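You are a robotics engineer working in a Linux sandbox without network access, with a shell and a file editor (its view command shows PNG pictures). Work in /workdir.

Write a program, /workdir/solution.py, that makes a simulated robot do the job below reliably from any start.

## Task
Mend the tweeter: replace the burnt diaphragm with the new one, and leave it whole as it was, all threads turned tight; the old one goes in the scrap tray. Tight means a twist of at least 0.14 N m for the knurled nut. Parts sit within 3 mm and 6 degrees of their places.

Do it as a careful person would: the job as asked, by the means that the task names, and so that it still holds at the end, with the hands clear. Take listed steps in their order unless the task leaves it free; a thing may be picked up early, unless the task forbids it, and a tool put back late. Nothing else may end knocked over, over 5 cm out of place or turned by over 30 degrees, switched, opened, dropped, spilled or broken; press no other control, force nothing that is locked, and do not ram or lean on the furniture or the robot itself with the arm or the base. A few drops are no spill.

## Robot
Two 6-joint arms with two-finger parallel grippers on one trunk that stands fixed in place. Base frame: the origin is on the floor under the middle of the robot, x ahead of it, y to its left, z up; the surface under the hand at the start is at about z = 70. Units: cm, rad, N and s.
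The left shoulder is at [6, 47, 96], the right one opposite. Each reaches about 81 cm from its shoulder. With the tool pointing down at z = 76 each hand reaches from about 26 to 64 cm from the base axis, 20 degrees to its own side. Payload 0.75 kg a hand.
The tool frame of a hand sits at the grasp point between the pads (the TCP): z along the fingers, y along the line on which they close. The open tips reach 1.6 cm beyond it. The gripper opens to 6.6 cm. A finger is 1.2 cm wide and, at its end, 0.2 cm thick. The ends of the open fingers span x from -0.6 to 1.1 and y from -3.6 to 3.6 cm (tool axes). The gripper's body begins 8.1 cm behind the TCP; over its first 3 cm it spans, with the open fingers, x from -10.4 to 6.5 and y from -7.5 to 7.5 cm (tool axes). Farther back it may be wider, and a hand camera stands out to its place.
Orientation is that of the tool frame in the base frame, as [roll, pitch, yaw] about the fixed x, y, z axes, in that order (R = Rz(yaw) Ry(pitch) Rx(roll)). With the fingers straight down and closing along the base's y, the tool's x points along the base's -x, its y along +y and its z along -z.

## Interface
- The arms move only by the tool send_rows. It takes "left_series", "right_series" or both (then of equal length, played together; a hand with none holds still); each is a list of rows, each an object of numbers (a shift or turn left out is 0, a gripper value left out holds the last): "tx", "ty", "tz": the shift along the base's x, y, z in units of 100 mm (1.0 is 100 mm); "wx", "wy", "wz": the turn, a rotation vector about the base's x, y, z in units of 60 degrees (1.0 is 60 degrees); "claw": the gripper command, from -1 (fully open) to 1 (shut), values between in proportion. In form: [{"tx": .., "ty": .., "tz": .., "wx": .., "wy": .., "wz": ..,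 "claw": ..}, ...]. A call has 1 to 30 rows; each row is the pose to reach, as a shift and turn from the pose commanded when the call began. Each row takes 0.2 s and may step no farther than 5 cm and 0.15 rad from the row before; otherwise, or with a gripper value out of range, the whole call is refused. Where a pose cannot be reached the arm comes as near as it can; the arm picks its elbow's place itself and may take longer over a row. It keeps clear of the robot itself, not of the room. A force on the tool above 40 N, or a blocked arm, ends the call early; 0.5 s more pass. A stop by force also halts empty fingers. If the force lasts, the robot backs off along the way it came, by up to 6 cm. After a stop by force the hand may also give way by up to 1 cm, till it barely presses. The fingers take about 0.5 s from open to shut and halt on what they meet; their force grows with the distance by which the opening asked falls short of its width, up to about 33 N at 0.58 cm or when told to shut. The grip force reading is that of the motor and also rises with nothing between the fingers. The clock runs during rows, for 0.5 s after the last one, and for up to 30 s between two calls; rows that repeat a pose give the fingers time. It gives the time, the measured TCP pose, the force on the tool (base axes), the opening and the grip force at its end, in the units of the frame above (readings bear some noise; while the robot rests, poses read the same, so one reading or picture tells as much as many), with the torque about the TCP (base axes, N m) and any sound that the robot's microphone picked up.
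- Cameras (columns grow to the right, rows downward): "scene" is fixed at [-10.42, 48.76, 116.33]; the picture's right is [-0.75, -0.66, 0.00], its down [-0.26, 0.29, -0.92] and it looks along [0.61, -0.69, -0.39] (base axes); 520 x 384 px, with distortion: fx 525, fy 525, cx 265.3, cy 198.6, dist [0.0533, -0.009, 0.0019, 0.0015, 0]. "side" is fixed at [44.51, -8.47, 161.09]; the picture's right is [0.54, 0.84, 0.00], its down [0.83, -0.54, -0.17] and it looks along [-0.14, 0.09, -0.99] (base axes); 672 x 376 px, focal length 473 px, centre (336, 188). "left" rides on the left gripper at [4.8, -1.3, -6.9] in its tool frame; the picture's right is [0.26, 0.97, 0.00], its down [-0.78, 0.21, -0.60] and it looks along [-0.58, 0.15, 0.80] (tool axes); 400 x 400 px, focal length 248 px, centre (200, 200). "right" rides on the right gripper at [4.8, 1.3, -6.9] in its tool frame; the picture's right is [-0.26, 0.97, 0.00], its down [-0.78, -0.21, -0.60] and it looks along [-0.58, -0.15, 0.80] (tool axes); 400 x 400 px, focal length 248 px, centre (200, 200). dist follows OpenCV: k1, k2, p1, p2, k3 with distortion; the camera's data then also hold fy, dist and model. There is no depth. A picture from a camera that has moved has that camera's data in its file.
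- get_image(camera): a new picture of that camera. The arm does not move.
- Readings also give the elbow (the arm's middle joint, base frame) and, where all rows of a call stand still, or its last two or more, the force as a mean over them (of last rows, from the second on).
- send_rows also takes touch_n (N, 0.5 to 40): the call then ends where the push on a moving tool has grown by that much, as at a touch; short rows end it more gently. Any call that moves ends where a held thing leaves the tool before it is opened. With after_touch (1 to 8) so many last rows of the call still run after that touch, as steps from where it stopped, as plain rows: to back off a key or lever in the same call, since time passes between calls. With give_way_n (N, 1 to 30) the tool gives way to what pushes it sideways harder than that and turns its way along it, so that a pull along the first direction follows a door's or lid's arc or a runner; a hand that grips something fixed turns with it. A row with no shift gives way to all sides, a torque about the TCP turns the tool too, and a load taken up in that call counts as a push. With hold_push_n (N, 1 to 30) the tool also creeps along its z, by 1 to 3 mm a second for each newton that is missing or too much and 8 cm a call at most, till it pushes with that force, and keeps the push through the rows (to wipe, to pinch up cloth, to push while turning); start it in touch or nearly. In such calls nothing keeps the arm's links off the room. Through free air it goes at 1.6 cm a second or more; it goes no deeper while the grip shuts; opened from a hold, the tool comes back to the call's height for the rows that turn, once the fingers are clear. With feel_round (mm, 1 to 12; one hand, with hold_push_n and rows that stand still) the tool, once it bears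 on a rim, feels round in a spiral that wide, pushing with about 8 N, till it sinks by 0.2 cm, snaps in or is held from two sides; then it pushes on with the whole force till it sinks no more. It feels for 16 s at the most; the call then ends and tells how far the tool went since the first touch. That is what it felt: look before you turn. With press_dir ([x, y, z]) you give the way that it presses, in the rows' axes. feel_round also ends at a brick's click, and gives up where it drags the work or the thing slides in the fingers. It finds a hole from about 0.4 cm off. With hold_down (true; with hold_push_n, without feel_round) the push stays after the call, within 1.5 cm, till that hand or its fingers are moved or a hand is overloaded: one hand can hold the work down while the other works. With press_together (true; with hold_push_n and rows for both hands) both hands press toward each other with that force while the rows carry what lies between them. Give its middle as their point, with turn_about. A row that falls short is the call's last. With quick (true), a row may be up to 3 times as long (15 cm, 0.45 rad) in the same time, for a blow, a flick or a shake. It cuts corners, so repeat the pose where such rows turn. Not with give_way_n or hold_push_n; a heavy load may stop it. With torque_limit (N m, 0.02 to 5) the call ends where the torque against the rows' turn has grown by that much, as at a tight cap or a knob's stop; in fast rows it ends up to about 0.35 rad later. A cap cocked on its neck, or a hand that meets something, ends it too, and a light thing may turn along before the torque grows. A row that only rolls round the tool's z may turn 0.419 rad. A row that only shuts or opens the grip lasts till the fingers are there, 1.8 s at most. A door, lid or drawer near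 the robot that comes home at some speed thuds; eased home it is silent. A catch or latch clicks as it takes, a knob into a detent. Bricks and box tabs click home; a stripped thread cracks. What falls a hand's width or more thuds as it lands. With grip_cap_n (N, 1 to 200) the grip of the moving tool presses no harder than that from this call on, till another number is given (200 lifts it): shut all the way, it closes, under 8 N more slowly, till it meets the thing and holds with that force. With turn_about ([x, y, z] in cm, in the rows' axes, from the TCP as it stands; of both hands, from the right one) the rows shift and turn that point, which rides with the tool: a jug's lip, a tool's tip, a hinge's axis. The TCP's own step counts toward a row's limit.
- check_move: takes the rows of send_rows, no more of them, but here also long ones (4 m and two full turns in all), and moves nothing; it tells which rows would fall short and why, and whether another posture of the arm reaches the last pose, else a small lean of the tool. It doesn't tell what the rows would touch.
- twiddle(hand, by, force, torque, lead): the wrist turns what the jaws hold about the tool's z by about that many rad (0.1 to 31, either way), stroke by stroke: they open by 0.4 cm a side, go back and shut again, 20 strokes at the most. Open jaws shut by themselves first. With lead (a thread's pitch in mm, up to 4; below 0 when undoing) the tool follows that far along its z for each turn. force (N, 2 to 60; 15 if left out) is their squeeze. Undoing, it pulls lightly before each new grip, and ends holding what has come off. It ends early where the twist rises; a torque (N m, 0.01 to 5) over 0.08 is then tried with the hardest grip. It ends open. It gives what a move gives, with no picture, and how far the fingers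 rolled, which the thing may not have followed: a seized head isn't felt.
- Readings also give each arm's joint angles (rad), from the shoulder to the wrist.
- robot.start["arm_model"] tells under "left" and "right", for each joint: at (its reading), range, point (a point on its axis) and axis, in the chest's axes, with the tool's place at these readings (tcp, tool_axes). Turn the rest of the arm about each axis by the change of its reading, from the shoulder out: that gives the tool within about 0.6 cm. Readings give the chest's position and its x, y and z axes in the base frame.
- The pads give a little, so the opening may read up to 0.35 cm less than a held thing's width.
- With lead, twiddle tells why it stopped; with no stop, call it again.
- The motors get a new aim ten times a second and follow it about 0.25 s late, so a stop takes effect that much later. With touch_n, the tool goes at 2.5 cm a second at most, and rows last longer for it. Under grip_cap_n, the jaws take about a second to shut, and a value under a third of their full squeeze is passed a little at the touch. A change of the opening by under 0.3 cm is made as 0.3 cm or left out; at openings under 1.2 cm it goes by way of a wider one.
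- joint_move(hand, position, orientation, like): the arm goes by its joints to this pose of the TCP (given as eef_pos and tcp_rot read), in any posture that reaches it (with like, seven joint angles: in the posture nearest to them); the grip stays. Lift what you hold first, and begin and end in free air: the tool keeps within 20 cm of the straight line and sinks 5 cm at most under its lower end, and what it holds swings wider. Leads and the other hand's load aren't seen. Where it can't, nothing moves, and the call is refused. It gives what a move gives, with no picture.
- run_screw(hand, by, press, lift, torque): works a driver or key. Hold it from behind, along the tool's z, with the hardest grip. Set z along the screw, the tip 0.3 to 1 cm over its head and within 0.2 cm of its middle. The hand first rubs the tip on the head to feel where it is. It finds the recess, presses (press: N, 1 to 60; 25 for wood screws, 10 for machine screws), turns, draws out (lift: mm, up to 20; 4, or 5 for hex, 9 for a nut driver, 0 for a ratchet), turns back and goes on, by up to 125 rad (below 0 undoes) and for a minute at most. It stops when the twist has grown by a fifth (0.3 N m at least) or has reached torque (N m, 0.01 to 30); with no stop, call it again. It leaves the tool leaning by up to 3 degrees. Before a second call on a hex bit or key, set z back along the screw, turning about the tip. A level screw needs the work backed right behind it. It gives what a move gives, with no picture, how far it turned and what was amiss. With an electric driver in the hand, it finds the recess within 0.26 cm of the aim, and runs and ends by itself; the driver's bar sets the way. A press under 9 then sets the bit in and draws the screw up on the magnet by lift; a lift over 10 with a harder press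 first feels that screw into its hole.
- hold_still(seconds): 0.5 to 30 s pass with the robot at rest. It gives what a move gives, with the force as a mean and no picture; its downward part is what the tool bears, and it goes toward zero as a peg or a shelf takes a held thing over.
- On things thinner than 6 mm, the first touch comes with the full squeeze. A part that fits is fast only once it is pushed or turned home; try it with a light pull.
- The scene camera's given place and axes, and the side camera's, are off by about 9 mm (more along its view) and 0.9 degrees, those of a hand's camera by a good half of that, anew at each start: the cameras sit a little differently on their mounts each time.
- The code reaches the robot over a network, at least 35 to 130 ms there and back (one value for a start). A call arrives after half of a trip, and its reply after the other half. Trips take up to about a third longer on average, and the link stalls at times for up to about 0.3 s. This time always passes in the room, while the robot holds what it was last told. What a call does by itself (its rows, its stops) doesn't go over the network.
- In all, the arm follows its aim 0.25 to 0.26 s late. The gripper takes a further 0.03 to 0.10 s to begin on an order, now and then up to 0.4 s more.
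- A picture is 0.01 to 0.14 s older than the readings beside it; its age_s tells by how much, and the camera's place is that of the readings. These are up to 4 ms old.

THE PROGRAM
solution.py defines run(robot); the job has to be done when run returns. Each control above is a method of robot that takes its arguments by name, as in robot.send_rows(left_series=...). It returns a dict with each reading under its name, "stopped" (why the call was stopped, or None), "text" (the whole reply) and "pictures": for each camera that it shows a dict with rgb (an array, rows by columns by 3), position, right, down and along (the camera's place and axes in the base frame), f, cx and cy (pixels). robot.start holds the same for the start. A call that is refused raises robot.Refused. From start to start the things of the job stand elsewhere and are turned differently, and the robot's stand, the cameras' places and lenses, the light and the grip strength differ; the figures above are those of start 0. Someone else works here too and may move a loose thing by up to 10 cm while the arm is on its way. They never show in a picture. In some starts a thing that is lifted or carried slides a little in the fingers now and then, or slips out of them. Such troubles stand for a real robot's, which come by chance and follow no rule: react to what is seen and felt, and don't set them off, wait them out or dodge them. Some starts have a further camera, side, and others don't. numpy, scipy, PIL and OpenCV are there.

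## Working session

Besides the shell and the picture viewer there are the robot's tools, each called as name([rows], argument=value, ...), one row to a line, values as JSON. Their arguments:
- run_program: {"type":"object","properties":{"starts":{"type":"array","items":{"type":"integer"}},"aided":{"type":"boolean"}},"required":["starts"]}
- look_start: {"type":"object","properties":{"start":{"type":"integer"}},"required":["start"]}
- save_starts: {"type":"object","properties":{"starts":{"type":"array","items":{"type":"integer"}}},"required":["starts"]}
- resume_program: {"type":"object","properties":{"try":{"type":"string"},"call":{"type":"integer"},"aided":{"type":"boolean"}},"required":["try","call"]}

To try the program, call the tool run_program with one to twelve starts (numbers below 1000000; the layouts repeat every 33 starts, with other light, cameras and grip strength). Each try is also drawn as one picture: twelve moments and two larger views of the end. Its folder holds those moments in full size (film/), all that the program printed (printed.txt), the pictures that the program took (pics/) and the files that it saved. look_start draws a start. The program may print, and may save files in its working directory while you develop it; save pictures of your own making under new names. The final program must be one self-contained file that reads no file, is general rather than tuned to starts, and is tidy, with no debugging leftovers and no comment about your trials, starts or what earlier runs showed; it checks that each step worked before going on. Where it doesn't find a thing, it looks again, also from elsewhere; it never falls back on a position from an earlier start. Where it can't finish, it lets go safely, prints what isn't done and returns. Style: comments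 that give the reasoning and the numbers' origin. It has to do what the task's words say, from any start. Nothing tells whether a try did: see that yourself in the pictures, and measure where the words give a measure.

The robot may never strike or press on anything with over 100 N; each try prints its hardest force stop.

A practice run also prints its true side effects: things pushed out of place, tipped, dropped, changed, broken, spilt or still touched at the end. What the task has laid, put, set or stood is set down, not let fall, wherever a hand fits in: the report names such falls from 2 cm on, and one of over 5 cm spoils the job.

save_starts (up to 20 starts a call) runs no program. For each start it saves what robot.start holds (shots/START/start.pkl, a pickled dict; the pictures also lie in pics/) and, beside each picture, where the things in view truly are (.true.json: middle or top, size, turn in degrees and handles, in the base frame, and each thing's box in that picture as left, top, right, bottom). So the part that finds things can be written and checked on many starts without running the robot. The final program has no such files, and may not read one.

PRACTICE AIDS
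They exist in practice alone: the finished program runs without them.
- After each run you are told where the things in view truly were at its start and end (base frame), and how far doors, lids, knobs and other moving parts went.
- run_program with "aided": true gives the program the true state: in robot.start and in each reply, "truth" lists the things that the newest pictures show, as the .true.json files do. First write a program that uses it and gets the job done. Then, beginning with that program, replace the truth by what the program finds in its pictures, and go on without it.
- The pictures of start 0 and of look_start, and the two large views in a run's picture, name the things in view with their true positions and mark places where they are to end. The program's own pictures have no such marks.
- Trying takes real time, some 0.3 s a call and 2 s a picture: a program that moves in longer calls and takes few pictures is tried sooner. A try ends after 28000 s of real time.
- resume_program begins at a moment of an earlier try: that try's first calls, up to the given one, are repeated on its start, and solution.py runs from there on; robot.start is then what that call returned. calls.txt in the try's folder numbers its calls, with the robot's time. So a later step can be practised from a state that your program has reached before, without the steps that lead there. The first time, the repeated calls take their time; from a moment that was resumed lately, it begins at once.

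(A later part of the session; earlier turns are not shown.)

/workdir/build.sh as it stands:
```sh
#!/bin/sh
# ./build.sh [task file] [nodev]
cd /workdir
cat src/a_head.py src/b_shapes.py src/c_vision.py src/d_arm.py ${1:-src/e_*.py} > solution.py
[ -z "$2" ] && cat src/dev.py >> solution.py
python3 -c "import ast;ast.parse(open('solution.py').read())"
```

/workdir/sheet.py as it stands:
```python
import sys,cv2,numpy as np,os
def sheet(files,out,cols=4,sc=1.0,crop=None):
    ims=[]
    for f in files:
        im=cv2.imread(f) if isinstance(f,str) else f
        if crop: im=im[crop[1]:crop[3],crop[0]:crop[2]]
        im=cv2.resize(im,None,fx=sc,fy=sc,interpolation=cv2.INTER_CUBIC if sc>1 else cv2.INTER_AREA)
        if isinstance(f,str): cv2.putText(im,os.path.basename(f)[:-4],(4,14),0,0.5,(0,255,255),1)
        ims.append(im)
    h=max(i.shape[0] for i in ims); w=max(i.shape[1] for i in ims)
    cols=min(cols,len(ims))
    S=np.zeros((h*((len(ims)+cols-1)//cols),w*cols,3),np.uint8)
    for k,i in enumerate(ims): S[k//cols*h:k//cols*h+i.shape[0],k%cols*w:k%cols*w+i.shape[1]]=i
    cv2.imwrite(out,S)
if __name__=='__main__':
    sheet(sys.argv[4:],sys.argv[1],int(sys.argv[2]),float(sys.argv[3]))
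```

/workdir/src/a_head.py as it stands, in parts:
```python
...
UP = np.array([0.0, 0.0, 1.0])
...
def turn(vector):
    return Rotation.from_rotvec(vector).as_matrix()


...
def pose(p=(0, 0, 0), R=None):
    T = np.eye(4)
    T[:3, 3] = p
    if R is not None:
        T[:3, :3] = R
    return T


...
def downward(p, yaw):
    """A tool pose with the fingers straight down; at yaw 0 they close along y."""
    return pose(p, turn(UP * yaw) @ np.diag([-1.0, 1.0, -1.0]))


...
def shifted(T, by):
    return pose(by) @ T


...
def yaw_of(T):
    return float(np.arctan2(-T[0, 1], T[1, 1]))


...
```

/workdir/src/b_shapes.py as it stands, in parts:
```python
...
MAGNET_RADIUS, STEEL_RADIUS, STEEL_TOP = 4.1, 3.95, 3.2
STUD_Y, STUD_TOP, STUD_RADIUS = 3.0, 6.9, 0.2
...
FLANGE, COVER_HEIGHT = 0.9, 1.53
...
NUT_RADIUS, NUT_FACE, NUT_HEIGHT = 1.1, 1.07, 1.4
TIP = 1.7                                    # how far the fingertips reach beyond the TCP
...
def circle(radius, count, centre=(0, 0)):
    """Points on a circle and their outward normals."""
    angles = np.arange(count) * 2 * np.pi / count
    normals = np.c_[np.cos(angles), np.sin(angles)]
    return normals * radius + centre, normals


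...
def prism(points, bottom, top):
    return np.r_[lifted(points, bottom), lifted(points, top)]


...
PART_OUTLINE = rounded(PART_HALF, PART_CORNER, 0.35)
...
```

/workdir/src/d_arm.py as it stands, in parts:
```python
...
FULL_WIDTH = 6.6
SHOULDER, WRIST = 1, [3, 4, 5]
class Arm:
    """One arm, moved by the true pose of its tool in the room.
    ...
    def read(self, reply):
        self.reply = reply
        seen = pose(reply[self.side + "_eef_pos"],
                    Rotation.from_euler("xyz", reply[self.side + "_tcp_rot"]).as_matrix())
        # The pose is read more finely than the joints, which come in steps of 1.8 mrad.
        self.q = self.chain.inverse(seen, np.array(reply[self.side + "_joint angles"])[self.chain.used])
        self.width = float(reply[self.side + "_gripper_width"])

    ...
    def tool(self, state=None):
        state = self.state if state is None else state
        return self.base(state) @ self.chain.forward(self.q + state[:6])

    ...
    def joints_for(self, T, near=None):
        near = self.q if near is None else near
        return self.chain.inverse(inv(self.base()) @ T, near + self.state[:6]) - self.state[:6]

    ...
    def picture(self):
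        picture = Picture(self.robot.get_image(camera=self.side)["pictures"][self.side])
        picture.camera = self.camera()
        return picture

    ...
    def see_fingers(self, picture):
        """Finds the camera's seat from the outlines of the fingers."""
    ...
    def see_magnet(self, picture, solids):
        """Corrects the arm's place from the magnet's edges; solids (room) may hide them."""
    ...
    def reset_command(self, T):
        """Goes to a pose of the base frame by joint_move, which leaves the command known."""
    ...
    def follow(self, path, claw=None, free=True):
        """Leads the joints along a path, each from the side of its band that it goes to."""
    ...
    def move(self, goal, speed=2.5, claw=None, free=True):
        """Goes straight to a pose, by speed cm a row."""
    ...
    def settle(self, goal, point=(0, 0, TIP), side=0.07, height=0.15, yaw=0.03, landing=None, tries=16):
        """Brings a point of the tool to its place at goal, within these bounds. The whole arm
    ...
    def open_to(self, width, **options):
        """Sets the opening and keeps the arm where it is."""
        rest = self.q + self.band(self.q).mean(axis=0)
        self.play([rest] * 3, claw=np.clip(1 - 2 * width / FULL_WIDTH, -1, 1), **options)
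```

```bash
cd /workdir && cat src/d_arm.py
```

```text
# ---------------------------------------------------------------- an arm

FULL_WIDTH = 6.6
SHOULDER, WRIST = 1, [3, 4, 5]


class Arm:
    """One arm, moved by the true pose of its tool in the room.

    The readings are off by a steady error in each joint. Those errors, the robot's place
    in the room and the camera's seat on its mount are the state of a Kalman filter that
    each picture of the magnet improves. Friction leaves each joint a dead band; it is fed
    forward, and what is left is learned from the readings.
    """

    def __init__(self, robot, side):
        self.robot, self.side = robot, side
        self.sign = 1 if side == "left" else -1
        self.chain = Chain(robot.start, side)
        self.read(robot.start)
        self.command = self.chain.forward(self.q)
        self.aim = self.q.copy()
        # Joint errors, base shift and yaw, twist of the camera; spreads as the robot's data give.
        self.state = np.zeros(16)
        self.covariance = np.diag(np.r_[[0.04] * 6, 20, 20, 1.0, 0.1, [0.006] * 3, [0.4] * 3] ** 2)
        self.last_seen = self.q.copy()
        self.learned = np.zeros((2, 6))
        s = -self.sign
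        axes = np.array([[-0.256 * s, 0.967, 0], [-0.778, -0.207 * s, -0.597], [-0.578, -0.153 * s, 0.802]])
        self.nominal_mount = pose((4.8, 1.3 * s, -6.9), Rotation.from_matrix(axes.T).as_matrix())

    # ---- where the tool is

    def read(self, reply):
        self.reply = reply
        seen = pose(reply[self.side + "_eef_pos"],
                    Rotation.from_euler("xyz", reply[self.side + "_tcp_rot"]).as_matrix())
        # The pose is read more finely than the joints, which come in steps of 1.8 mrad.
        self.q = self.chain.inverse(seen, np.array(reply[self.side + "_joint angles"])[self.chain.used])
        self.width = float(reply[self.side + "_gripper_width"])

    def base(self, state=None):
        state = self.state if state is None else state
        return flat(*state[6:10])

    def mount(self, state=None):
        state = self.state if state is None else state
        return twist(state[10:]) @ self.nominal_mount

    def tool(self, state=None):
        state = self.state if state is None else state
        return self.base(state) @ self.chain.forward(self.q + state[:6])

    def camera(self, state=None):
        return self.tool(state) @ self.mount(state)

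    def joints_for(self, T, near=None):
        near = self.q if near is None else near
        return self.chain.inverse(inv(self.base()) @ T, near + self.state[:6]) - self.state[:6]

    def jacobian(self, point):
        """How the joints turn the tool and shift one of its points, in the room."""
        T, J = self.chain.forward(self.q + self.state[:6], True)
        J[3:] += np.cross(J[:3].T, T[:3, :3] @ point).T
        R = self.base()[:3, :3]
        return np.vstack([R @ J[:3], R @ J[3:]])

    # ---- seeing

    def picture(self):
        picture = Picture(self.robot.get_image(camera=self.side)["pictures"][self.side])
        picture.camera = self.camera()
        return picture

    def own_solids(self):
        return [apply(inv(self.mount()), solid) for solid in finger_solids(self.width)]

    def absorb(self, predict, fit_with, noise):
        """One step of the filter. predict gives a thing's pose in the camera's frame from a
        state; fit_with fits it to the picture from that pose and its covariance."""
        prior = predict(self.state)
        H = np.array([untwist(inv(prior) @ predict(self.state + 1e-5 * e)) / 1e-5 for e in np.eye(16)]).T
        S = H @ self.covariance @ H.T + noise
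        fit = fit_with(prior, S)
        if fit is not None:
            gain = self.covariance @ H.T @ np.linalg.inv(S)
            self.state = self.state + gain @ untwist(inv(prior) @ fit.pose)
            self.covariance = self.covariance - gain @ (S - fit.covariance) @ gain.T
        return fit

    def see_fingers(self, picture):
        """Finds the camera's seat from the outlines of the fingers."""
        table = finger_edges(self.width)

        def fit_with(prior, S):
            fits = [picture.fit(lambda eye: table, prior, S, start=start, reaches=reaches)
                    for start, reaches in (
                        (None, (4, 3, 2, 2)), (None, (25, 18, 12, 8, 5, 3, 2, 2)),
                        (picture.search(lambda eye: table, [prior], None, 30), (12, 8, 5, 3, 2, 2)))]
            best = max(fits, key=lambda fit: fit.share)
            return best if best.share > 0.7 else None

        return self.absorb(lambda state: inv(self.mount(state)), fit_with, spread(2e-4, 0.003))

    def see_magnet(self, picture, solids):
        """Corrects the arm's place from the magnet's edges; solids (room) may hide them."""
        # The links sag a little differently in each posture.
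        moved = min(np.abs(self.q - self.last_seen)[:5].max(), 0.5)
        self.covariance[:6, :6] += np.eye(6) * (0.0003 + 0.006 * moved) ** 2

        def hidden_at(T):
            return picture.mask(self.own_solids() + [apply(T, solid) for solid in solids])

        def fit_with(prior, S):
            J = picture.trace(magnet_edges, prior, None)[3]
            if len(J) < 20:
                return None
            doubt = float(np.sqrt(np.einsum("pi,ij,pj->p", J, S, J).max()))
            start = prior
            if doubt > 2.5:
                starts = [prior @ flat(0, 0, z, yaw) for z in (0, -0.8, 0.8, -1.6, 1.6)
                          for yaw in (0, -0.04, 0.04, -0.08, 0.08)][:25 if doubt > 6 else 1]
                start = picture.search(magnet_edges, starts, picture.mask(self.own_solids()),
                                       2 * int(min(1.5 * doubt, 25)))
                start = picture.fit(magnet_edges, prior, S, hidden_at(start), start, (8, 6, 4)).pose
            fit = picture.fit(magnet_edges, prior, S, hidden_at(start), start, (4, 3, 2, 2))
            return fit if fit.share > 0.6 and fit.count >= 15 else None

        # The read pose itself scatters by about 0.25 mm and 0.5 mrad.
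        fit = self.absorb(lambda state: inv(self.camera(state)), fit_with, spread(5e-4, 0.025))
        if fit is not None:
            self.last_seen = self.q.copy()
            picture.camera = inv(fit.pose)
        return fit

    # ---- moving

    def band(self, q):
        """By how much each joint's command must lead it to turn it backward and forward.
        Measured with test moves; the shoulder's grows with the weight that it carries."""
        reach = np.linalg.norm((self.chain.forward(q)[:3, 3] - self.chain.shoulder)[:2])
        middle = np.array([0.5, -0.55 * reach, -4, 1, -1, 0])
        half = np.array([2.5, 9 + 0.245 * reach, 8, 3, 4, 3])
        return np.array([middle - half, middle + half]) / 1000 + self.learned

    def play(self, aims, claw=None, **options):
        """Sends joint aims as rows, adding rows where a step would be too long."""
        poses, last = [], self.command
        for aim in aims:
            T = self.chain.forward(aim)
            step = untwist(inv(last) @ T)
            count = max(1, int(np.ceil(max(np.linalg.norm(step[:3]) / 0.145, np.linalg.norm(step[3:]) / 4.8))))
            poses += [between(last, T, k / count) for k in range(1, count + 1)]
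            last = T
        for first in range(0, len(poses), 30):
            rows = []
            for T in poses[first:first + 30]:
                shift = (T[:3, 3] - self.command[:3, 3]) / 10
                spin = turn_vector(T[:3, :3] @ self.command[:3, :3].T) / (np.pi / 3)
                row = dict(zip(("tx", "ty", "tz", "wx", "wy", "wz"), map(float, np.r_[shift, spin])))
                if claw is not None:
                    row["claw"] = float(claw)
                rows.append(row)
            self.read(self.robot.send_rows(**{self.side + "_series": rows}, **options))
            self.command = T
            if self.reply["stopped"]:
                self.guess_command()
                return False
        self.aim = np.array(aims[-1])
        return True

    def guess_command(self):
        self.aim = self.q + self.band(self.q).mean(axis=0)
        self.command = self.chain.forward(self.aim)

    def reset_command(self, T):
        """Goes to a pose of the base frame by joint_move, which leaves the command known."""
        like = np.zeros(7)
        self.aim = self.chain.inverse(T, self.q)
        like[self.chain.used] = self.aim
        self.read(self.robot.joint_move(hand=self.side, position=T[:3, 3].tolist(), like=like.tolist(),
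                                        orientation=Rotation.from_matrix(T[:3, :3]).as_euler("xyz").tolist()))
        self.command = T

    def follow(self, path, claw=None, free=True):
        """Leads the joints along a path, each from the side of its band that it goes to."""
        before = self.q.copy()
        points = np.array([before] + list(path))
        way, aims = np.zeros(6), []
        for k in range(1, len(points)):
            # A joint turns round only for more than its stick-slip of some 2 mrad.
            ahead = points[min(k + 2, len(points) - 1)] - points[k - 1]
            way = np.where(np.abs(ahead) > 0.002, np.sign(ahead), way)
            band = self.band(points[k])
            aims.append(points[k] + band.mean(axis=0) + way * (band[1] - band[0]) / 2)
        if not self.play(aims + aims[-1:], claw):
            return False
        if free:
            for j in np.flatnonzero(way):
                miss = points[-1, j] - self.q[j]
                if way[j] * (self.q[j] - before[j]) > 0.003 or way[j] * miss > 0.003:
                    self.learned[int(way[j] > 0), j] += 0.5 * np.clip(miss, -0.015, 0.015)
                    self.learned[int(way[j] < 0), j] += 0.2 * np.clip(miss, -0.015, 0.015)
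        return True

    def move(self, goal, speed=2.5, claw=None, free=True):
        """Goes straight to a pose, by speed cm a row."""
        start = self.tool()
        end = self.joints_for(goal)
        count = int(np.ceil(max(np.linalg.norm(goal[:3, 3] - start[:3, 3]) / speed,
                                np.abs(end - self.q).max() / 0.13, 1)))
        path, q = [], self.q
        for k in range(1, count + 1):
            q = self.joints_for(between(start, goal, k / count), q)
            path.append(q)
        return self.follow(path, claw, free)

    def nudge(self, change):
        """Turns joints by a few mrad. A short kick breaks the static friction; after it each
        command rests in the middle of its band, where the joint doesn't creep."""
        band = self.band(self.q)
        half = (band[1] - band[0]) / 2
        rest = self.q + change + band.mean(axis=0)
        self.play([rest + np.sign(change) * (half + 0.006), rest + np.sign(change) * half * 0.6])

    def miss(self, goal, point, landing):
        """The turn and shift that a point of the tool lacks. With a landing height it is
        judged where the shoulder alone would bring it down to that height."""
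        T = self.tool()
        at, wanted = apply(T, point), apply(goal, point)
        if landing is not None:
            arc = self.jacobian(point)[3:, SHOULDER]
            at[:2] += arc[:2] / arc[2] * (landing - at[2])
        return np.r_[turn_vector(goal[:3, :3] @ T[:3, :3].T), wanted - at]

    def settle(self, goal, point=(0, 0, TIP), side=0.07, height=0.15, yaw=0.03, landing=None, tries=16):
        """Brings a point of the tool to its place at goal, within these bounds. The whole arm
        comes to some mm; the wrist, whose friction is least, does the rest."""
        point = np.array(point, float)
        for _ in range(tries):
            miss = self.miss(goal, point, landing)
            off = np.linalg.norm(miss[3:5])
            if abs(miss[5]) > height or np.linalg.norm(miss[:2]) > 0.03 or off > 0.45:
                aside = self.miss(goal, point, None)[3:] - miss[3:]
                self.move(shifted(goal, -aside), speed=0.8)
            elif off > side or abs(miss[2]) > yaw:
                J = self.jacobian(point)[[2, 3, 4]][:, WRIST]
                change = np.zeros(6)
                change[WRIST] = np.linalg.solve(J, miss[[2, 3, 4]])
                least = np.array([0.6 * side / self.chain.hand] * 2 + [0.6 * yaw])
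                change[WRIST] *= np.abs(change[WRIST]) > least
                self.nudge(change)
            else:
                return True
        return False

    def sink(self, depth, point=(0, 0, TIP)):
        """Lowers the tool by the shoulder alone, along an arc that miss() foresees."""
        band = self.band(self.q)
        change = -depth / self.jacobian(np.array(point, float))[5, SHOULDER]
        first = self.q + band.mean(axis=0)
        first[SHOULDER] = self.q[SHOULDER] + band[1, SHOULDER]
        count = max(2, int(depth / 0.2))
        self.play([first + np.eye(6)[SHOULDER] * change * min(k / count, 1) for k in range(count + 2)])

    def open_to(self, width, **options):
        """Sets the opening and keeps the arm where it is."""
        rest = self.q + self.band(self.q).mean(axis=0)
        self.play([rest] * 3, claw=np.clip(1 - 2 * width / FULL_WIDTH, -1, 1), **options)
```

```bash
cd /workdir && cat x1.py src/dev.py show.py
```

```text
def stack_solids(parts=2,nuts=(-1,1)):
    s=[prism(PART_OUTLINE[0],STEEL_TOP,STEEL_TOP+(FLANGE if parts==1 else FLANGE+COVER_HEIGHT))] if parts else []
    return s+[prism(circle(NUT_RADIUS,16,(0,k*STUD_Y))[0],5.6,7.0) for k in nuts]+[prism(circle(.25,8,(0,k*STUD_Y))[0],3.2,6.9) for k in (-1,1)]
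def truth(o,name): return [(t['centre'],t['yaw'],t['tilt']) for t in o['truth'] if t['name']==name]
def run(robot):
    T={t['name']:t for t in robot.start['truth']}
    c=np.array(T['driver magnet']['centre']); c[2]=71.2
    A=Arm(robot,'right'); L=Arm(robot,'left')
    L.reset_command(downward((30,28,98),0)); A.reset_command(downward((32,-14,96),0))
    A.state[6:9]=-c; A.covariance[6,6]=A.covariance[7,7]=1
    for w in (6.6,2.6):
        A.open_to(w); f=A.see_fingers(A.picture()); print('fingers',f and f.share,A.state[10:])
    A.open_to(6.6)
    for p,yaw in (((0,-2,19),0),((0,-1,13),.8),((0,-1,12),1.57),((0,-2,12),-.6)):
        A.move(downward(p,yaw)); A.see_magnet(A.picture(),stack_solids())
    print(np.degrees(A.state[:6]),A.state[6:])
    A.move(downward((0,-3,9.6),0),claw=-.1); A.settle(downward((0,-3,9.6),0),side=.15,height=.3); A.see_magnet(A.picture(),stack_solids())
    g=downward((0,-3,5.63+.25+TIP),0)
    A.move(g,speed=.6); A.settle(g); A.see_magnet(A.picture(),stack_solids()); A.settle(g)
    A.open_to(0); print(A.reply['text'],A.tool()[:3,3]); A.see_magnet(A.picture(),stack_solids())
    for i in range(6):
        o=robot.twiddle(hand='right',by=-6.3,force=20,lead=-1.0); A.read(o)
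        print([l for l in o['text'].split('\n') if not l.startswith(('left','chest'))],'tool',A.tool()[:3,3])
        p=A.picture(); A.see_magnet(p,stack_solids()); print(truth(robot.hold_still(seconds=.5),'knurled nut'))
        if A.width<2.4: break
# ---- development wrapper
import pickle, time, os
np.set_printoptions(precision=3,suppress=True,linewidth=200)
DEV=dict(pics=[],calls=[],n=0)
_pic=Arm.picture; _fit=Picture.fit; _play=Arm.play; _see=Arm.see_magnet; _settle=Arm.settle
def _picture(self):
    p=_pic(self); p.fits=[]; p.id=len(DEV['pics'])
    DEV['pics'].append(dict(rgb=p.rgb,side=self.side,q=self.q.copy(),state=self.state.copy(),cov=self.covariance.copy(),width=self.width,camera=p.camera.copy(),mount=self.mount(),fits=p.fits,t=self.reply['time'],call=DEV['n']))
    return p
def _fitd(self,model,prior,cov,hidden=None,*a,**k):
    f=_fit(self,model,prior,cov,hidden,*a,**k)
    if hasattr(self,'fits'):
        self.fits.append(dict(name=getattr(model,'__name__','?'),T=f.pose,prior=prior,share=f.share,count=f.count,px=self.trace(model,f.pose,hidden)[0].astype(np.float32)))
    return f
def _playd(self,aims,claw=None,**k):
    r=_play(self,aims,claw,**k); DEV['n']+=1
    DEV['calls'].append(dict(side=self.side,t=self.reply['time'],q=self.q.copy(),aim=self.aim.copy(),tool=self.tool(),width=self.width,n=len(aims),learned=self.learned.copy()))
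    if self.reply['stopped']: print('   STOPPED',self.reply['stopped'])
    snd=[l for l in self.reply['text'].split('\n') if 'sound' in l or 'hear' in l]
    if snd: print('   SOUND',self.reply['time'],snd)
    return r
def _seed(self,picture,solids):
    c=self.camera(); f=_see(self,picture,solids)
    if f is None: print(f'   pic {picture.id} {self.side[0]} magnet not seen',[(round(x["share"],2),x['count']) for x in picture.fits])
    else:
        d=picture.camera@inv(c); DEV['pics'][picture.id]['camera']=picture.camera.copy()
        print(f'   pic {picture.id} {self.side[0]} t={self.reply["time"]} magnet {f.share:.2f}/{f.count} innov mm',np.round(10*(apply(d,self.tool()[:3,3])-self.tool()[:3,3]),1),'deg',np.round(np.degrees(turn_vector(d[:3,:3])),2))
    return f
def _settled(self,goal,point=(0,0,TIP),*a,**k):
    n=DEV['n']; r=_settle(self,goal,point,*a,**k); m=self.miss(goal,np.array(point,float),k.get('landing'))
    print(f'   settle {r} calls {DEV["n"]-n} miss mm',np.round(10*m[3:],1),'deg',np.round(np.degrees(m[:3]),1))
    return r
Arm.picture=_picture; Picture.fit=_fitd; Arm.play=_playd; Arm.see_magnet=_seed; Arm.settle=_settled
_run=run
def run(robot):
    try: _run(robot)
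    finally: pickle.dump(DEV,open('dev.pkl','wb'))
import sys,pickle,cv2,numpy as np
from sheet import sheet
# show.py run cols scale ids... [-c x0,y0,x1,y1] [-n]
a=sys.argv[1:]; crop=None; plain='-n' in a
if plain: a.remove('-n')
if '-c' in a: i=a.index('-c'); crop=list(map(int,a[i+1].split(','))); del a[i:i+2]
import glob
D=pickle.load(open(glob.glob('runs/'+a[0]+'*/dev.pkl')[0],'rb')); sc=float(a[2]); ims=[]
for i in map(int,a[3:]):
    p=D['pics'][i]; im=cv2.resize(p['rgb'][:,:,::-1],None,fx=sc,fy=sc,interpolation=cv2.INTER_CUBIC)
    last={f['name']:f for f in p['fits']}
    for k,f in enumerate(last.values()):
        if not plain:
            for u,v in f['px']: cv2.circle(im,(int((u+.5)*sc),int((v+.5)*sc)),1,[(0,255,0),(255,255,0),(255,0,255),(255,0,0)][k%4],-1)
    if crop: im=np.ascontiguousarray(im[int(crop[1]*sc):int(crop[3]*sc),int(crop[0]*sc):int(crop[2]*sc)])
    cv2.putText(im,f"{i%len(D['pics'])} {p['side'][0]} t={p['t']} "+' '.join(f"{n[:3]}{f['share']:.2f}" for n,f in last.items()),(4,14),0,.5,(0,255,255),1); ims.append(im)
sheet(ims,'v/a.png',int(a[1]))
```

View /workdir/start0/pics/000_scene.png

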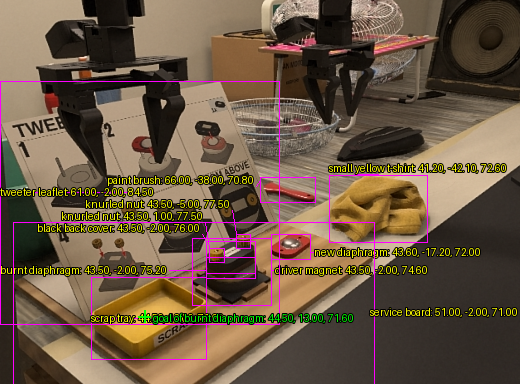

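```bash
cd /workdir && cat runs/008_start4/printed.txt | cut -c1-900 && cat runs/008_start4/calls.txt | cut -c1-200 && python3 -c "
import json
for n in ['scene']:
    d=json.load(open('shots/4/pics/000_%s.true.json'%n)) if False else None
" ; ls shots/4 shots/4/pics; nproc
```

```text
fingers 0.9861111111111112 [-0.004  0.006  0.006  0.425 -0.093  0.048]
fingers 0.9166666666666666 [-0.004  0.008  0.006  0.427 -0.093  0.05 ]
   pic 2 r t=8.1 magnet 0.92/61 innov mm [ 3.7 -5.   1.3] deg [-2.34  0.33 -4.08]
   pic 3 r t=10.9 magnet 0.80/60 innov mm [-0.8 -0.4  0. ] deg [0.08 0.18 0.03]
   pic 4 r t=13.0 magnet 0.88/69 innov mm [ 0.1  0.1 -0.1] deg [-0.05  0.05 -0.03]
   pic 5 r t=17.2 magnet 0.76/55 innov mm [0.2 0.5 0.1] deg [-0.08 -0.11 -0.  ]
[-0.603  0.763 -0.002 -1.104  1.479  3.502] [-38.456   2.752 -70.396  -0.003  -0.005   0.007   0.005   0.428  -0.093   0.048]
   settle True calls 0 miss mm [ 1.3 -0.5  0.2] deg [ 0.  -0.3 -0.1]
   pic 6 r t=19.1 magnet 0.84/43 innov mm [ 0.8 -0.   0. ] deg [-0.02  0.03 -0.02]
   settle True calls 5 miss mm [ 0.3 -0.2 -0.1] deg [ 0.1 -0.2  0.6]
   pic 7 r t=25.4 magnet 0.82/38 innov mm [-0.1 -0.  -0.2] deg [-0.04  0.04 -0.01]
   settle True calls 0 miss mm [ 0.3 -0.1  0.1] deg [ 0.2 -0.2  0.6]
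time: 26.7
left_eef_pos: [29.94, 28.09, 97.19]
left_tcp_rot: [3.128, -0.017, -3.141]
left_wrist_force: [2.9, -0.7, -1.2]
left_mean force: [2.02, -2.02, -0.56]
left_wrist_torque: [0.06, 0.03, 0.02]
left_gripper_width: 6.6
left_grip_force: 0.0
left_joint angles: [0.67, -0.115, 0.0, 2.002, 0.0, 1.279, 0.668]
left_elbow: [7.92, 45.49, 126.5]
right_eef_pos: [38.13, -4.47, 78.7]
right_tcp_rot: [3.103, 0.01, -3.086]
right_wrist_force: [1.0, 0.1, -0.8]
right_mean force: [1.04, 0.84, 0.2]
right_wrist_torque: [0.04, -0.05, -0.01]
right_gripper_width: 2.08
right_grip_force: 32.9
right_joint angles: [0.918, 0.813, 0.0, 1.23, 0.021, 1.063, 0.852]
right_elbow: [21.72, -26.47, 112.3]
right joints allow a turn about the tool's z of: [2.094, -3.84]
chest position: [0.01, -0.01, 95.98]
chest axes: [[1.0, 0.0, 0.0], [0.0, 1.0, 0.0], [0.0, 0.0, 1.0]] [-0.038 -2.982  7.574]
   pic 8 r t=26.7 magnet 0.82/38 innov mm [0.  0.1 0. ] deg [-0.03  0.01  0.  ]
['time: 68.3', 'right_eef_pos: [38.1, -4.49, 79.0]', 'right_tcp_rot: [-3.095, -0.019, 0.068]', 'right_wrist_force: [1.2, 2.9, -0.3]', 'right_mean force: [2.15, 3.22, 0.18]', 'right_wrist_torque: [-0.15, 0.06, 0.01]', 'right_gripper_width: 6.6', 'right_grip_force: 0.0', 'right_joint angles: [0.918, 0.798, 0.0, 1.248, 0.019, 1.047, -2.302]', 'right_elbow: [21.61, -26.61, 112.69]', 'fingers rolled: -6.301', 'strokes: 4'] tool [-0.064 -2.989  7.869]
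   pic 9 r t=68.3 magnet 0.65/55 innov mm [-0.2 -0.2 -0. ] deg [ 0.13 -0.19  0.01]
[([38.5, 1.0, 77.5], -90.0, 0), ([38.5, -5.0, 77.6], -107.0, 0)]
['time: 119.6', 'right_eef_pos: [38.14, -4.51, 78.94]', 'right_tcp_rot: [-3.096, -0.025, 0.206]', 'right_wrist_force: [3.4, 3.6, 0.4]', 'right_mean force: [2.52, 3.43, 0.42]', 'right_wrist_torque: [-0.21, 0.1, 0.05]', 'right_gripper_width: 6.57', 'right_grip_force: 0.0', 'right_joint angles: [0.916, 0.799, 0.0, 1.248, 0.021, 1.045, -2.442]', 'right_elbow: [21.59, -26.58, 112.62]', 'fingers rolled: -6.301', 'strokes: 3'] tool [-0.035 -3.019  7.81 ]
   pic 10 r t=119.6 magnet 0.64/50 innov mm [-0.3 -0.3 -0.5] deg [ 0.12 -0.07  0.03]
[([38.5, 1.0, 77.5], -90.0, 0), ([38.5, -5.0, 77.6], -107.0, 0)]
['time: 158.2', 'right_eef_pos: [38.11, -4.49, 78.99]', 'right_tcp_rot: [-3.096, -0.021, 0.192]', 'right_wrist_force: [2.8, 4.4, 0.3]', 'right_mean force: [2.57, 3.32, 0.62]', 'right_wrist_torque: [-0.17, 0.08, 0.05]', 'right_gripper_width: 3.25', 'right_grip_force: 0.1', 'right_joint angles: [0.916, 0.799, 0.0, 1.246, 0.021, 1.051, -2.428]', 'right_elbow: [21.59, -26.58, 112.62]', 'fingers rolled: -6.301', 'strokes: 3'] tool [-0.08  -3.018  7.829]
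   pic 11 r t=158.2 magnet 0.71/51 innov mm [-0.1 -0.4 -0.2] deg [ 0.1  -0.09  0.03]
[([38.5, 1.0, 77.5], -90.0, 0), ([38.5, -5.0, 77.7], -107.0, 0)]
['time: 196.9', 'right_eef_pos: [38.08, -4.51, 78.96]', 'right_tcp_rot: [-3.098, -0.019, 0.178]', 'right_wrist_force: [1.9, 2.9, -0.3]', 'right_mean force: [2.3, 3.09, 0.55]', 'right_wrist_torque: [-0.09, 0.01, -0.02]', 'right_gripper_width: 3.25', 'right_grip_force: 0.0', 'right_joint angles: [0.916, 0.799, 0.0, 1.246, 0.023, 1.051, -2.414]', 'right_elbow: [21.6, -26.6, 112.6]', 'fingers rolled: -6.301', 'strokes: 3'] tool [-0.115 -3.06   7.785]
   pic 12 r t=196.9 magnet 0.66/53 innov mm [ 0.   0.1 -0.2] deg [ 0.11 -0.06  0.08]
[([38.5, 1.0, 77.5], -90.0, 0), ([38.4, -5.0, 77.8], -105.0, 0)]
['time: 261.8', 'right_eef_pos: [38.08, -4.69, 78.58]', 'right_tcp_rot: [-3.136, -0.014, 0.401]', 'right_wrist_force: [-1.3, -2.8, 0.5]', 'right_mean force: [0.22, -1.39, 1.68]', 'right_wrist_torque: [-0.1, 0.02, -0.01]', 'right_gripper_width: 6.57', 'right_grip_force: 0.1', 'right_joint angles: [0.923, 0.82, 0.0, 1.22, -0.003, 1.086, -2.62]', 'right_elbow: [21.71, -26.31, 112.1]', 'fingers rolled: -3.334', 'strokes: 3'] tool [-0.104 -3.247  7.416]
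   pic 13 r t=261.8 magnet 0.78/46 innov mm [-0.2 -0.8  0.1] deg [ 0.03 -0.08  0.01]
[([38.5, 1.1, 77.5], -90.0, 0), ([38.5, -4.9, 77.8], 93.0, 0)]
['time: 330.3', 'right_eef_pos: [38.01, -4.49, 79.18]', 'right_tcp_rot: [-3.129, -0.005, 0.391]', 'right_wrist_force: [1.5, 2.4, -0.3]', 'right_mean force: [1.99, 2.84, 0.32]', 'right_wrist_torque: [-0.13, 0.08, 0.0]', 'right_gripper_width: 3.29', 'right_grip_force: 0.1', 'right_joint angles: [0.923, 0.819, 0.0, 1.203, 0.007, 1.11, -2.615]', 'right_elbow: [21.69, -26.3, 112.2]', 'fingers rolled: -4.869', 'strokes: 7'] tool [-0.178 -3.084  8.011]
   pic 14 r t=330.3 magnet 0.73/44 innov mm [ 0.1  0.2 -0.1] deg [ 0.09 -0.07  0.05]
[([38.5, 1.0, 77.5], -90.0, 0), ([38.4, -5.0, 77.9], 9.0, 0)]
1 1.4 s joint_move
2 2.5 s joint_move
3 3.6 s send_rows
4 3.7 s get_image
5 4.9 s send_rows
6 4.9 s get_image
7 6.1 s send_rows
8 8.1 s send_rows
9 8.1 s get_image
10 10.9 s send_rows
11 11.0 s get_image
12 13.0 s send_rows
13 13.0 s get_image
14 17.2 s send_rows
15 17.3 s get_image
16 19.1 s send_rows
17 19.1 s get_image
18 20.7 s send_rows
19 21.6 s send_rows
20 22.6 s send_rows
21 23.5 s send_rows
22 24.5 s send_rows
23 25.4 s send_rows
24 25.5 s get_image
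25 26.7 s send_rows
26 26.7 s get_image
27 68.3 s twiddle
28 68.3 s get_image
29 69.4 s hold_still
30 119.6 s twiddle
31 119.6 s get_image
32 120.7 s hold_still
33 158.2 s twiddle
34 158.2 s get_image
35 159.3 s hold_still
36 196.9 s twiddle
37 197.0 s get_image
38 198.1 s hold_still
39 261.8 s twiddle
40 261.9 s get_image
41 262.9 s hold_still
42 330.3 s twiddle
43 330.4 s get_image
44 331.4 s hold_still
shots/4:
pics
start.pkl

shots/4/pics:
000_left.json
000_left.png
000_left.true.json
000_right.json
000_right.png
000_right.true.json
000_scene.json
000_scene.png
000_scene.true.json
000_side.json
000_side.png
000_side.true.json
2
```

```bash
cd /workdir && python3 show.py 008 3 1.5 2 3 8 9 12 14 -n && ls runs && cat shots/4/pics/000_scene.true.json | head -c 3000
```

```text
003_start4
004_start13
005_start13
006_start13
007_start2
007_start9
008_start4
{"time_s": 0.0, "things": [{"name": "new diaphragm", "centre": [38.2, -20.3, 72.0], "size": [7.9, 4.8, 1.7], "yaw": -13.0, "tilt": 0, "foot_top_z": [71.2, 72.9], "box": [263, 219, 303, 243]}, {"name": "black back cover", "centre": [38.5, -2.0, 76.0], "size": [7.9, 4.8, 1.5], "yaw": -90.0, "tilt": 0, "foot_top_z": [75.3, 76.8], "box": [187, 232, 235, 265]}, {"name": "knurled nut", "centre": [38.5, 1.0, 77.5], "size": [2.2, 2.2, 1.4], "yaw": -90.0, "tilt": 0, "foot_top_z": [76.8, 78.2], "box": [190, 240, 205, 253]}, {"name": "knurled nut", "centre": [38.5, -5.0, 77.5], "size": [2.2, 2.2, 1.4], "yaw": -90.0, "tilt": 0, "foot_top_z": [76.8, 78.2], "box": [217, 226, 231, 238]}, {"name": "burnt diaphragm", "centre": [38.5, -2.0, 75.2], "size": [7.9, 4.8, 1.7], "yaw": -90.0, "tilt": 0, "foot_top_z": [74.4, 76.1], "box": [187, 249, 235, 270]}, {"name": "scrap", "top": [39.5, 13.0, 71.6], "size": [11.9, 9.9], "yaw": -90.0}, {"name":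 "scrap tray", "centre": [39.5, 13.0, 72.6], "size": [12.5, 10.5, 2.8], "yaw": -90.0, "tilt": 0, "foot_top_z": [71.2, 74.0], "box": [73, 271, 189, 353]}, {"name": "tweeter leaflet", "centre": [56.0, -2.0, 84.5], "size": [42.0, 19.3, 26.5], "yaw": -90.0, "tilt": 0, "foot_top_z": [71.2, 97.7], "box": [-7, 71, 258, 319]}, {"name": "driver magnet", "centre": [38.5, -2.0, 74.6], "size": [9.0, 9.0, 6.9], "yaw": -90.0, "tilt": 0, "foot_top_z": [71.2, 78.1], "box": [173, 229, 251, 296]}, {"name": "service board", "centre": [46.0, -2.0, 71.0], "size": [45.0, 40.0, 2.0], "yaw": -90.0, "tilt": 0, "foot_top_z": [70.0, 72.0], "box": [-8, 212, 336, 385]}, {"name": "small yellow t-shirt", "centre": [36.2, -42.1, 72.6], "corners": [[46.0, -51.2, 70.7], [39.6, -31.2, 70.8], [25.1, -38.6, 70.6], [30.0, -50.0, 73.1]], "top_z": 77.3, "own_corners": [[38.0, -42.9, 70.1], [34.6, -37.1, 70.1], [32.4, -33.4, 70.5], [42.8, -49.4, 70.1]], "lies_open": 0.24, "neck": [36.1, -30.6, 70.1], "box": [308, 165, 401, 231]}]}
```

View /workdir/v/a.png

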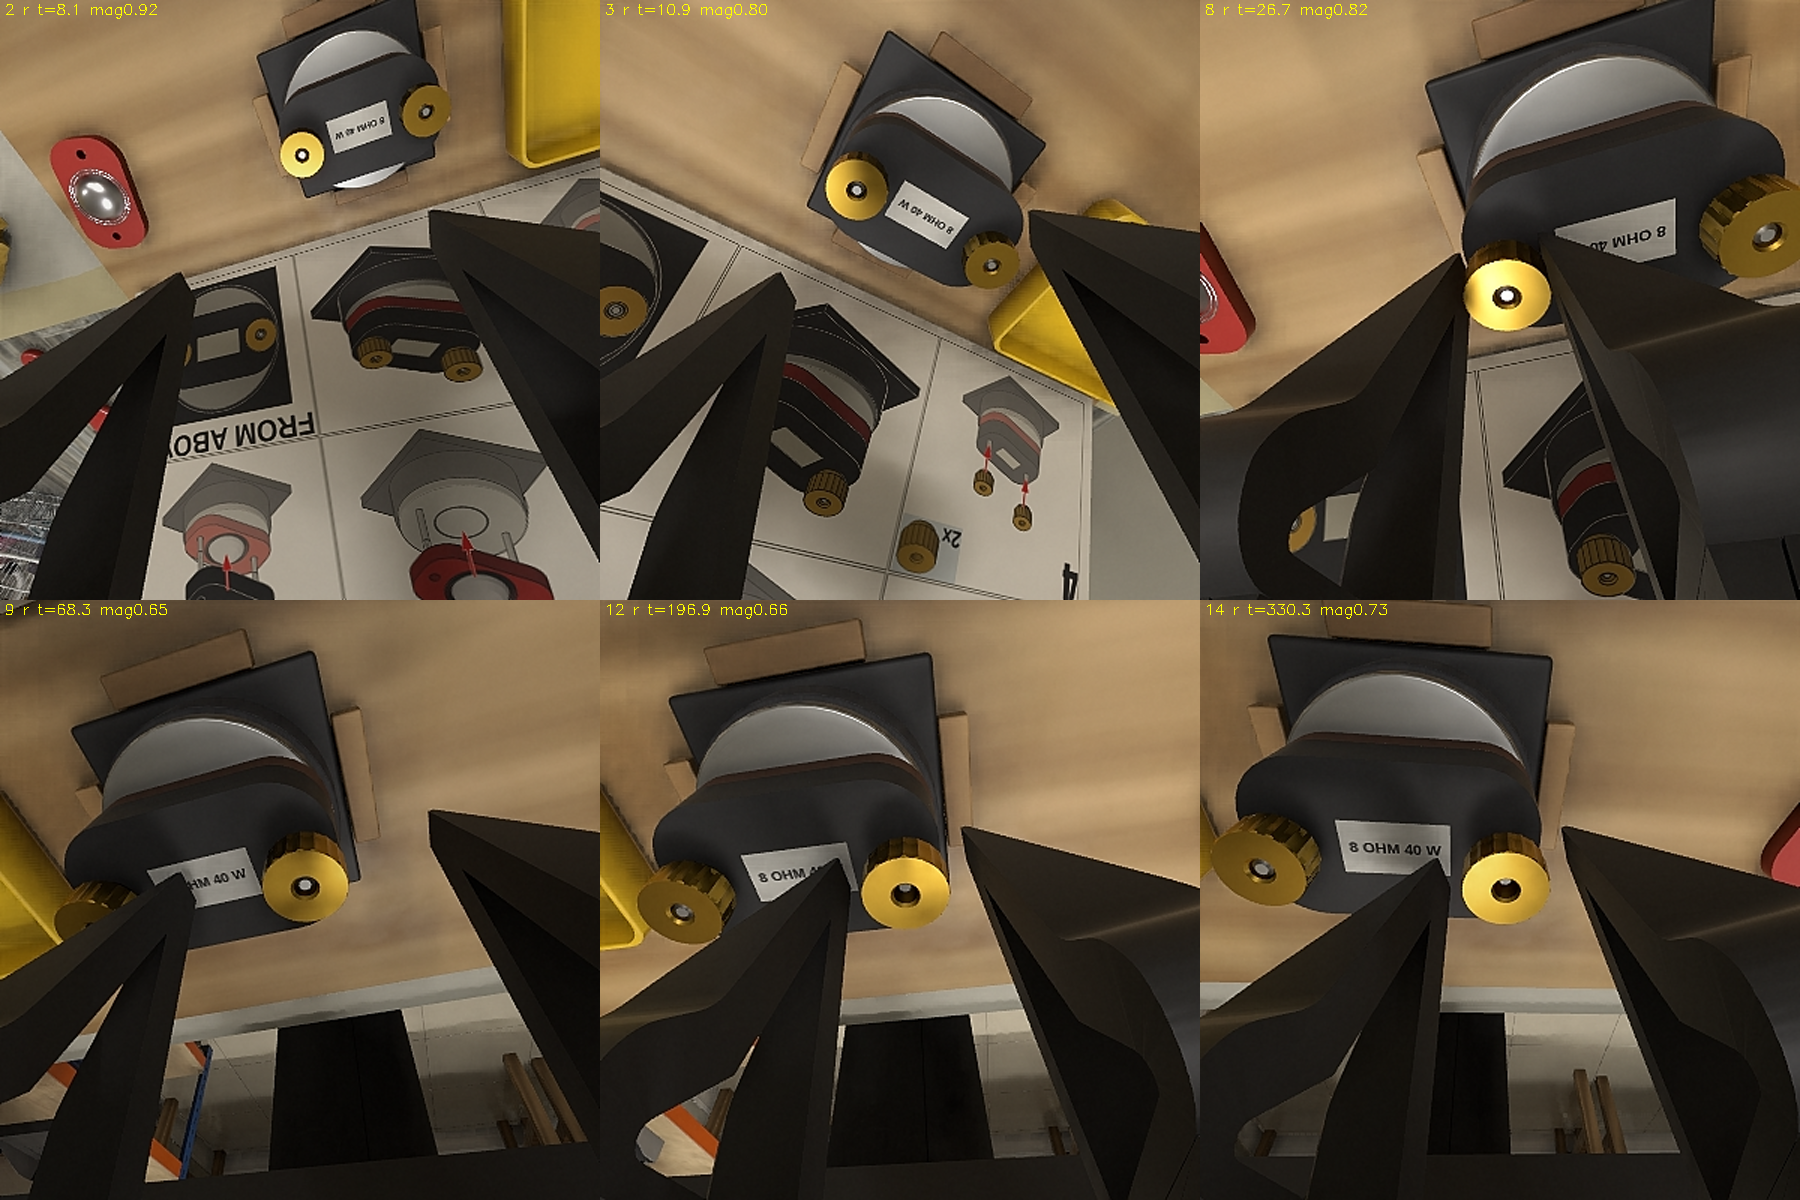

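```bash
cd /workdir && python3 - <<'E'
s=open('src/d_arm.py').read()
s=s.replace('''    def guess_command(self):''','''    def roll(self, *steps, **options):
        """Works the last joint and the jaws alone. Each step is an angle for the joint to go
        to and an opening that the jaws take first."""
        rows, angle = [], self.aim[ROLL]
        for goal, width in steps:
            count = int(np.ceil(abs(goal - angle) / options.pop("pace", 0.41)))
            for at in np.linspace(angle, goal, count + 1):
                spin = self.command[:3, 2] * (at - self.aim[ROLL]) / (np.pi / 3)
                rows.append(dict(zip(("wx", "wy", "wz", "claw"), map(float, np.r_[spin, claw_for(width)]))))
            angle = goal
        self.read(self.robot.send_rows(**{self.side + "_series": rows}, **options))
        self.command = self.command @ pose(R=turn(UP * (angle - self.aim[ROLL])))
        self.aim[ROLL] = angle
        return not self.reply["stopped"]

    def guess_command(self):''')
s=s.replace('''SHOULDER, WRIST = 1, [3, 4, 5]
''','''SHOULDER, WRIST, ROLL = 1, [3, 4, 5], 5


def claw_for(width):
    return float(np.clip(1 - 2 * width / FULL_WIDTH, -1, 1))
''')
s=s.replace("claw=np.clip(1 - 2 * width / FULL_WIDTH, -1, 1)","claw=claw_for(width)")
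open('src/d_arm.py','w').write(s)
E
cat > x2.py <<'E'
def stack_solids(parts=2,nuts=(-1,1),top=7.0):
    s=[prism(PART_OUTLINE[0],STEEL_TOP,STEEL_TOP+(FLANGE if parts==1 else FLANGE+COVER_HEIGHT))] if parts else []
    return s+[prism(circle(NUT_RADIUS,16,(0,k*STUD_Y))[0],5.6,top) for k in nuts]+[prism(circle(.25,8,(0,k*STUD_Y))[0],3.2,6.9) for k in (-1,1)]
def truth(o,name): return [(t['centre'],t['yaw'],t['tilt']) for t in o['truth'] if t['name']==name]
def rd(A): 
    r=A.reply; s=A.side
    return f"t={r['time']} tool {A.tool()[:3,3]} w {A.width} g {r[s+'_grip_force']} F {r[s+'_wrist_force']} M {r[s+'_wrist_torque']} lag {np.round(1000*(A.aim-A.q))} {r['stopped'] or ''}"
def run(robot):
    T={t['name']:t for t in robot.start['truth']}
    c=np.array(T['driver magnet']['centre']); c[2]=71.2
    A=Arm(robot,'right'); L=Arm(robot,'left')
    print(A.chain.limits)
    L.reset_command(downward((30,28,98),0)); A.reset_command(downward((32,-14,96),0))
    A.state[6:9]=-c; A.covariance[6,6]=A.covariance[7,7]=1
    for w in (6.6,2.6):
        A.open_to(w); f=A.see_fingers(A.picture())
    A.open_to(6.6)
    for p,yaw in (((0,-2,19),0),((0,-1,13),.8),((0,-1,12),1.57),((0,-2,12),-.6)):
        A.move(downward(p,yaw)); A.see_magnet(A.picture(),stack_solids())
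    A.move(downward((0,-3,9.6),0),claw=claw_for(3.4)); A.settle(downward((0,-3,9.6),0),side=.15,height=.3); A.see_magnet(A.picture(),stack_solids())
    g=downward((0,-3,5.63+.3+TIP),0)
    A.move(g,speed=.6); A.settle(g); A.see_magnet(A.picture(),stack_solids()); A.settle(g)
    t0=time.time()
    for i in range(26):
        A.open_to(3.2); A.roll((2.85,3.2))
        A.roll((2.85,0),(-2.85,0)); print(i,'stroke',rd(A))
        here=A.tool(); rest=A.q.copy()
        A.follow([A.joints_for(shifted(here,(0,0,.8)))],free=False); print('   pull',rd(A))
        if A.tool()[2,3]-here[2,3]>.35: print('FREE'); break
        if i%3==0: A.picture(); print(truth(robot.hold_still(seconds=.5),'knurled nut'))
        g=downward((0,-3,5.63+.3+TIP+.065*(i+1)),yaw_of(here))
        A.follow([A.joints_for(g)],free=False)
    A.see_magnet(A.picture(),stack_solids(top=8.4)); print(truth(robot.hold_still(seconds=.5),'knurled nut'))
    A.move(shifted(A.tool(),(0,0,2.5)),speed=.8); A.see_magnet(A.picture(),stack_solids(top=8.4)); print(truth(robot.hold_still(seconds=.5),'knurled nut'),rd(A))
    A.roll((0.8,0)); A.picture()
    pickle.dump(dict(state=A.state,cov=A.covariance),open('st.pkl','wb'))
E
./build.sh x2.py
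```

```text
(no output)
```

run_program(starts=[4], aided=true)

```text
start 4: the program ran to its end; ended at 105 s after 68 calls; force stops 0; side effects: hd nut1 is still touched; picture: runs/009_start4/film.png
truly, at the start (base frame, cm): new diaphragm middle [38.2, -20.3, 72.0], turned -13.0 degrees; black back cover middle [38.5, -2.0, 76.0], turned -90.0 degrees; knurled nut middle [38.5, 1.0, 77.5], turned -90.0 degrees; knurled nut middle [38.5, -5.0, 77.5], turned -90.0 degrees; burnt diaphragm middle [38.5, -2.0, 75.2], turned -90.0 degrees; scrap top [39.5, 13.0, 71.6], turned -90.0 degrees; scrap tray middle [39.5, 13.0, 72.6], turned -90.0 degrees; tweeter leaflet middle [56.0, -2.0, 84.5], turned -90.0 degrees; driver magnet middle [38.5, -2.0, 74.6], turned -90.0 degrees; service board middle [46.0, -2.0, 71.0], turned -90.0 degrees; small yellow t-shirt middle [36.2, -42.1, 72.6], its own corners (two of the hem, then the upper outer ends) [[38.0, -42.9, 70.1], [34.6, -37.1, 70.1], [32.4, -33.4, 70.5], [42.8, -49.4, 70.1]], the middle of its top edge [36.1, -30.6, 70.1], 24% lying open
truly, at the end (base frame, cm): new diaphragm middle [38.2, -20.3, 72.0], turned -13.0 degrees; black back cover middle [38.4, -2.1, 76.0], turned -90.0 degrees; knurled nut middle [38.4, 0.9, 77.5], turned -90.0 degrees; knurled nut middle [38.4, -5.1, 81.5], turned -179.0 degrees; burnt diaphragm middle [38.4, -2.1, 75.2], turned -90.0 degrees; scrap top [39.5, 13.0, 71.6], turned -90.0 degrees; driver magnet middle [38.4, -2.1, 74.6], turned -90.0 degrees; service board middle [46.0, -2.0, 71.0], turned -90.0 degrees; tweeter leaflet middle [56.0, -2.0, 84.5], turned -90.0 degrees; scrap tray middle [39.5, 13.0, 72.6], turned -90.0 degrees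; small yellow t-shirt middle [36.2, -42.1, 72.6], its own corners (two of the hem, then the upper outer ends) [[38.0, -42.9, 70.1], [34.6, -37.1, 70.1], [32.4, -33.4, 70.5], [42.8, -49.4, 70.1]], the middle of its top edge [36.1, -30.6, 70.1], 24% lying open; paint brush middle [61.0, -38.0, 70.8], turned 5.0 degrees; sponge middle [73.1, -29.4, 71.6]
 [ 0.2 -0.   0.7] deg [ 0.3 -0.1  0.2]
0 stroke t=31.8 tool [-0.02  -2.987  7.634] w 2.05 g 32.7 F [1.2, 0.5, 1.5] M [0.12, -0.1, -0.06] lag [  1. -27.  -5.   3.  -2.  -8.] 
   pull t=32.7 tool [-0.089 -3.027  7.668] w 2.05 g 33.2 F [2.8, 2.1, -14.7] M [0.19, -0.3, 0.01] lag [  0. -65. -12.   1.  11.   2.] 
[([38.4, 1.0, 77.5], -90.0, 1), ([38.4, -5.0, 77.6], -124.0, 1)]
1 stroke t=43.5 tool [-0.043 -3.023  7.72 ] w 2.05 g 33.1 F [3.1, 2.0, 2.0] M [0.15, 0.14, -0.07] lag [  1. -26.  -7.  -0.  -0. -15.] 
   pull t=44.4 tool [-0.052 -3.053  7.752] w 2.05 g 33.5 F [5.5, 7.8, -16.3] M [0.18, -0.28, 0.06] lag [  1. -64. -13.   1.  15.   5.] 
2 stroke t=54.3 tool [-0.113 -3.082  7.722] w 2.08 g 32.9 F [0.1, -0.3, -0.1] M [0.19, -0.09, 0.0] lag [ -0. -27.  -8.   2.  -2.   0.] 
   pull t=55.3 tool [-0.221 -3.122  7.817] w 2.08 g 33.2 F [5.8, 7.2, -13.9] M [-0.09, -0.14, 0.01] lag [ -0. -64. -11.  -0.   8.   2.] 
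3 stroke t=64.9 tool [-0.113 -3.062  7.802] w 2.05 g 33.2 F [2.0, 1.8, 3.7] M [0.07, 0.07, -0.03] lag [  2. -27.  -5.  -2.  -3.  -9.] 
   pull t=65.9 tool [-0.133 -3.092  7.843] w 2.05 g 33.6 F [5.7, 7.4, -14.6] M [0.19, -0.22, 0.1] lag [  1. -63. -15.   1.  17.   5.] 
[([38.4, 0.9, 77.5], -90.0, 0), ([38.4, -5.1, 77.8], 134.0, 0)]
4 stroke t=76.6 tool [-0.021 -3.023  8.011] w 2.05 g 33.3 F [0.1, 2.2, 0.9] M [0.06, 0.16, -0.01] lag [  1. -25.  -3.   3.  -2. -19.] 
   pull t=77.5 tool [-0.051 -3.042  8.063] w 2.05 g 33.1 F [5.3, 7.4, -16.2] M [0.12, -0.25, 0.01] lag [  1. -63. -14.  -0.  15.   9.] 
5 stroke t=87.3 tool [-0.081 -3.06   7.99 ] w 2.05 g 32.8 F [-0.3, 0.5, 0.6] M [0.18, 0.09, -0.01] lag [  0. -26.  -9.   1.  -0. -15.] 
   pull t=88.2 tool [-0.091 -3.07   8.02 ] w 2.05 g 33.3 F [8.8, 10.1, -13.1] M [0.23, -0.16, 0.08] lag [  1. -64. -14.   0.  17.   5.] 
6 stroke t=97.9 tool [-0.092 -3.08   7.91 ] w 2.08 g 33.3 F [-2.5, -2.9, 0.4] M [0.14, -0.14, -0.05] lag [  1. -28.  -8.   1.   2. -15.] 
   pull t=98.8 tool [-0.056 -3.067  8.64 ] w 2.08 g 32.6 F [-0.2, 0.5, -4.4] M [0.15, -0.15, -0.01] lag [  1. -52. -11.   1.   4.   5.] 
FREE
   pic 10 r t=98.8 magnet 0.85/39 innov mm [ 0.  -0.  -0.3] deg [ 0.33 -0.06  0.14]
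[([38.4, 0.9, 77.5], -90.0, 0), ([38.5, -5.0, 78.8], 29.0, 1)]
   pic 11 r t=101.5 magnet 0.82/39 innov mm [-0.1 -0.3 -0.2] deg [ 0.07 -0.06  0.07]
[([38.4, 0.9, 77.5], -90.0, 0), ([38.4, -5.1, 81.2], 29.0, 1)] t=101.5 tool [-0.124 -3.154 11.028] w 2.08 g 33.0 F [0.5, -0.3, -4.3] M [0.16, -0.13, 0.03] lag [  1. -49. -17.   1.   5.  -3.]
```

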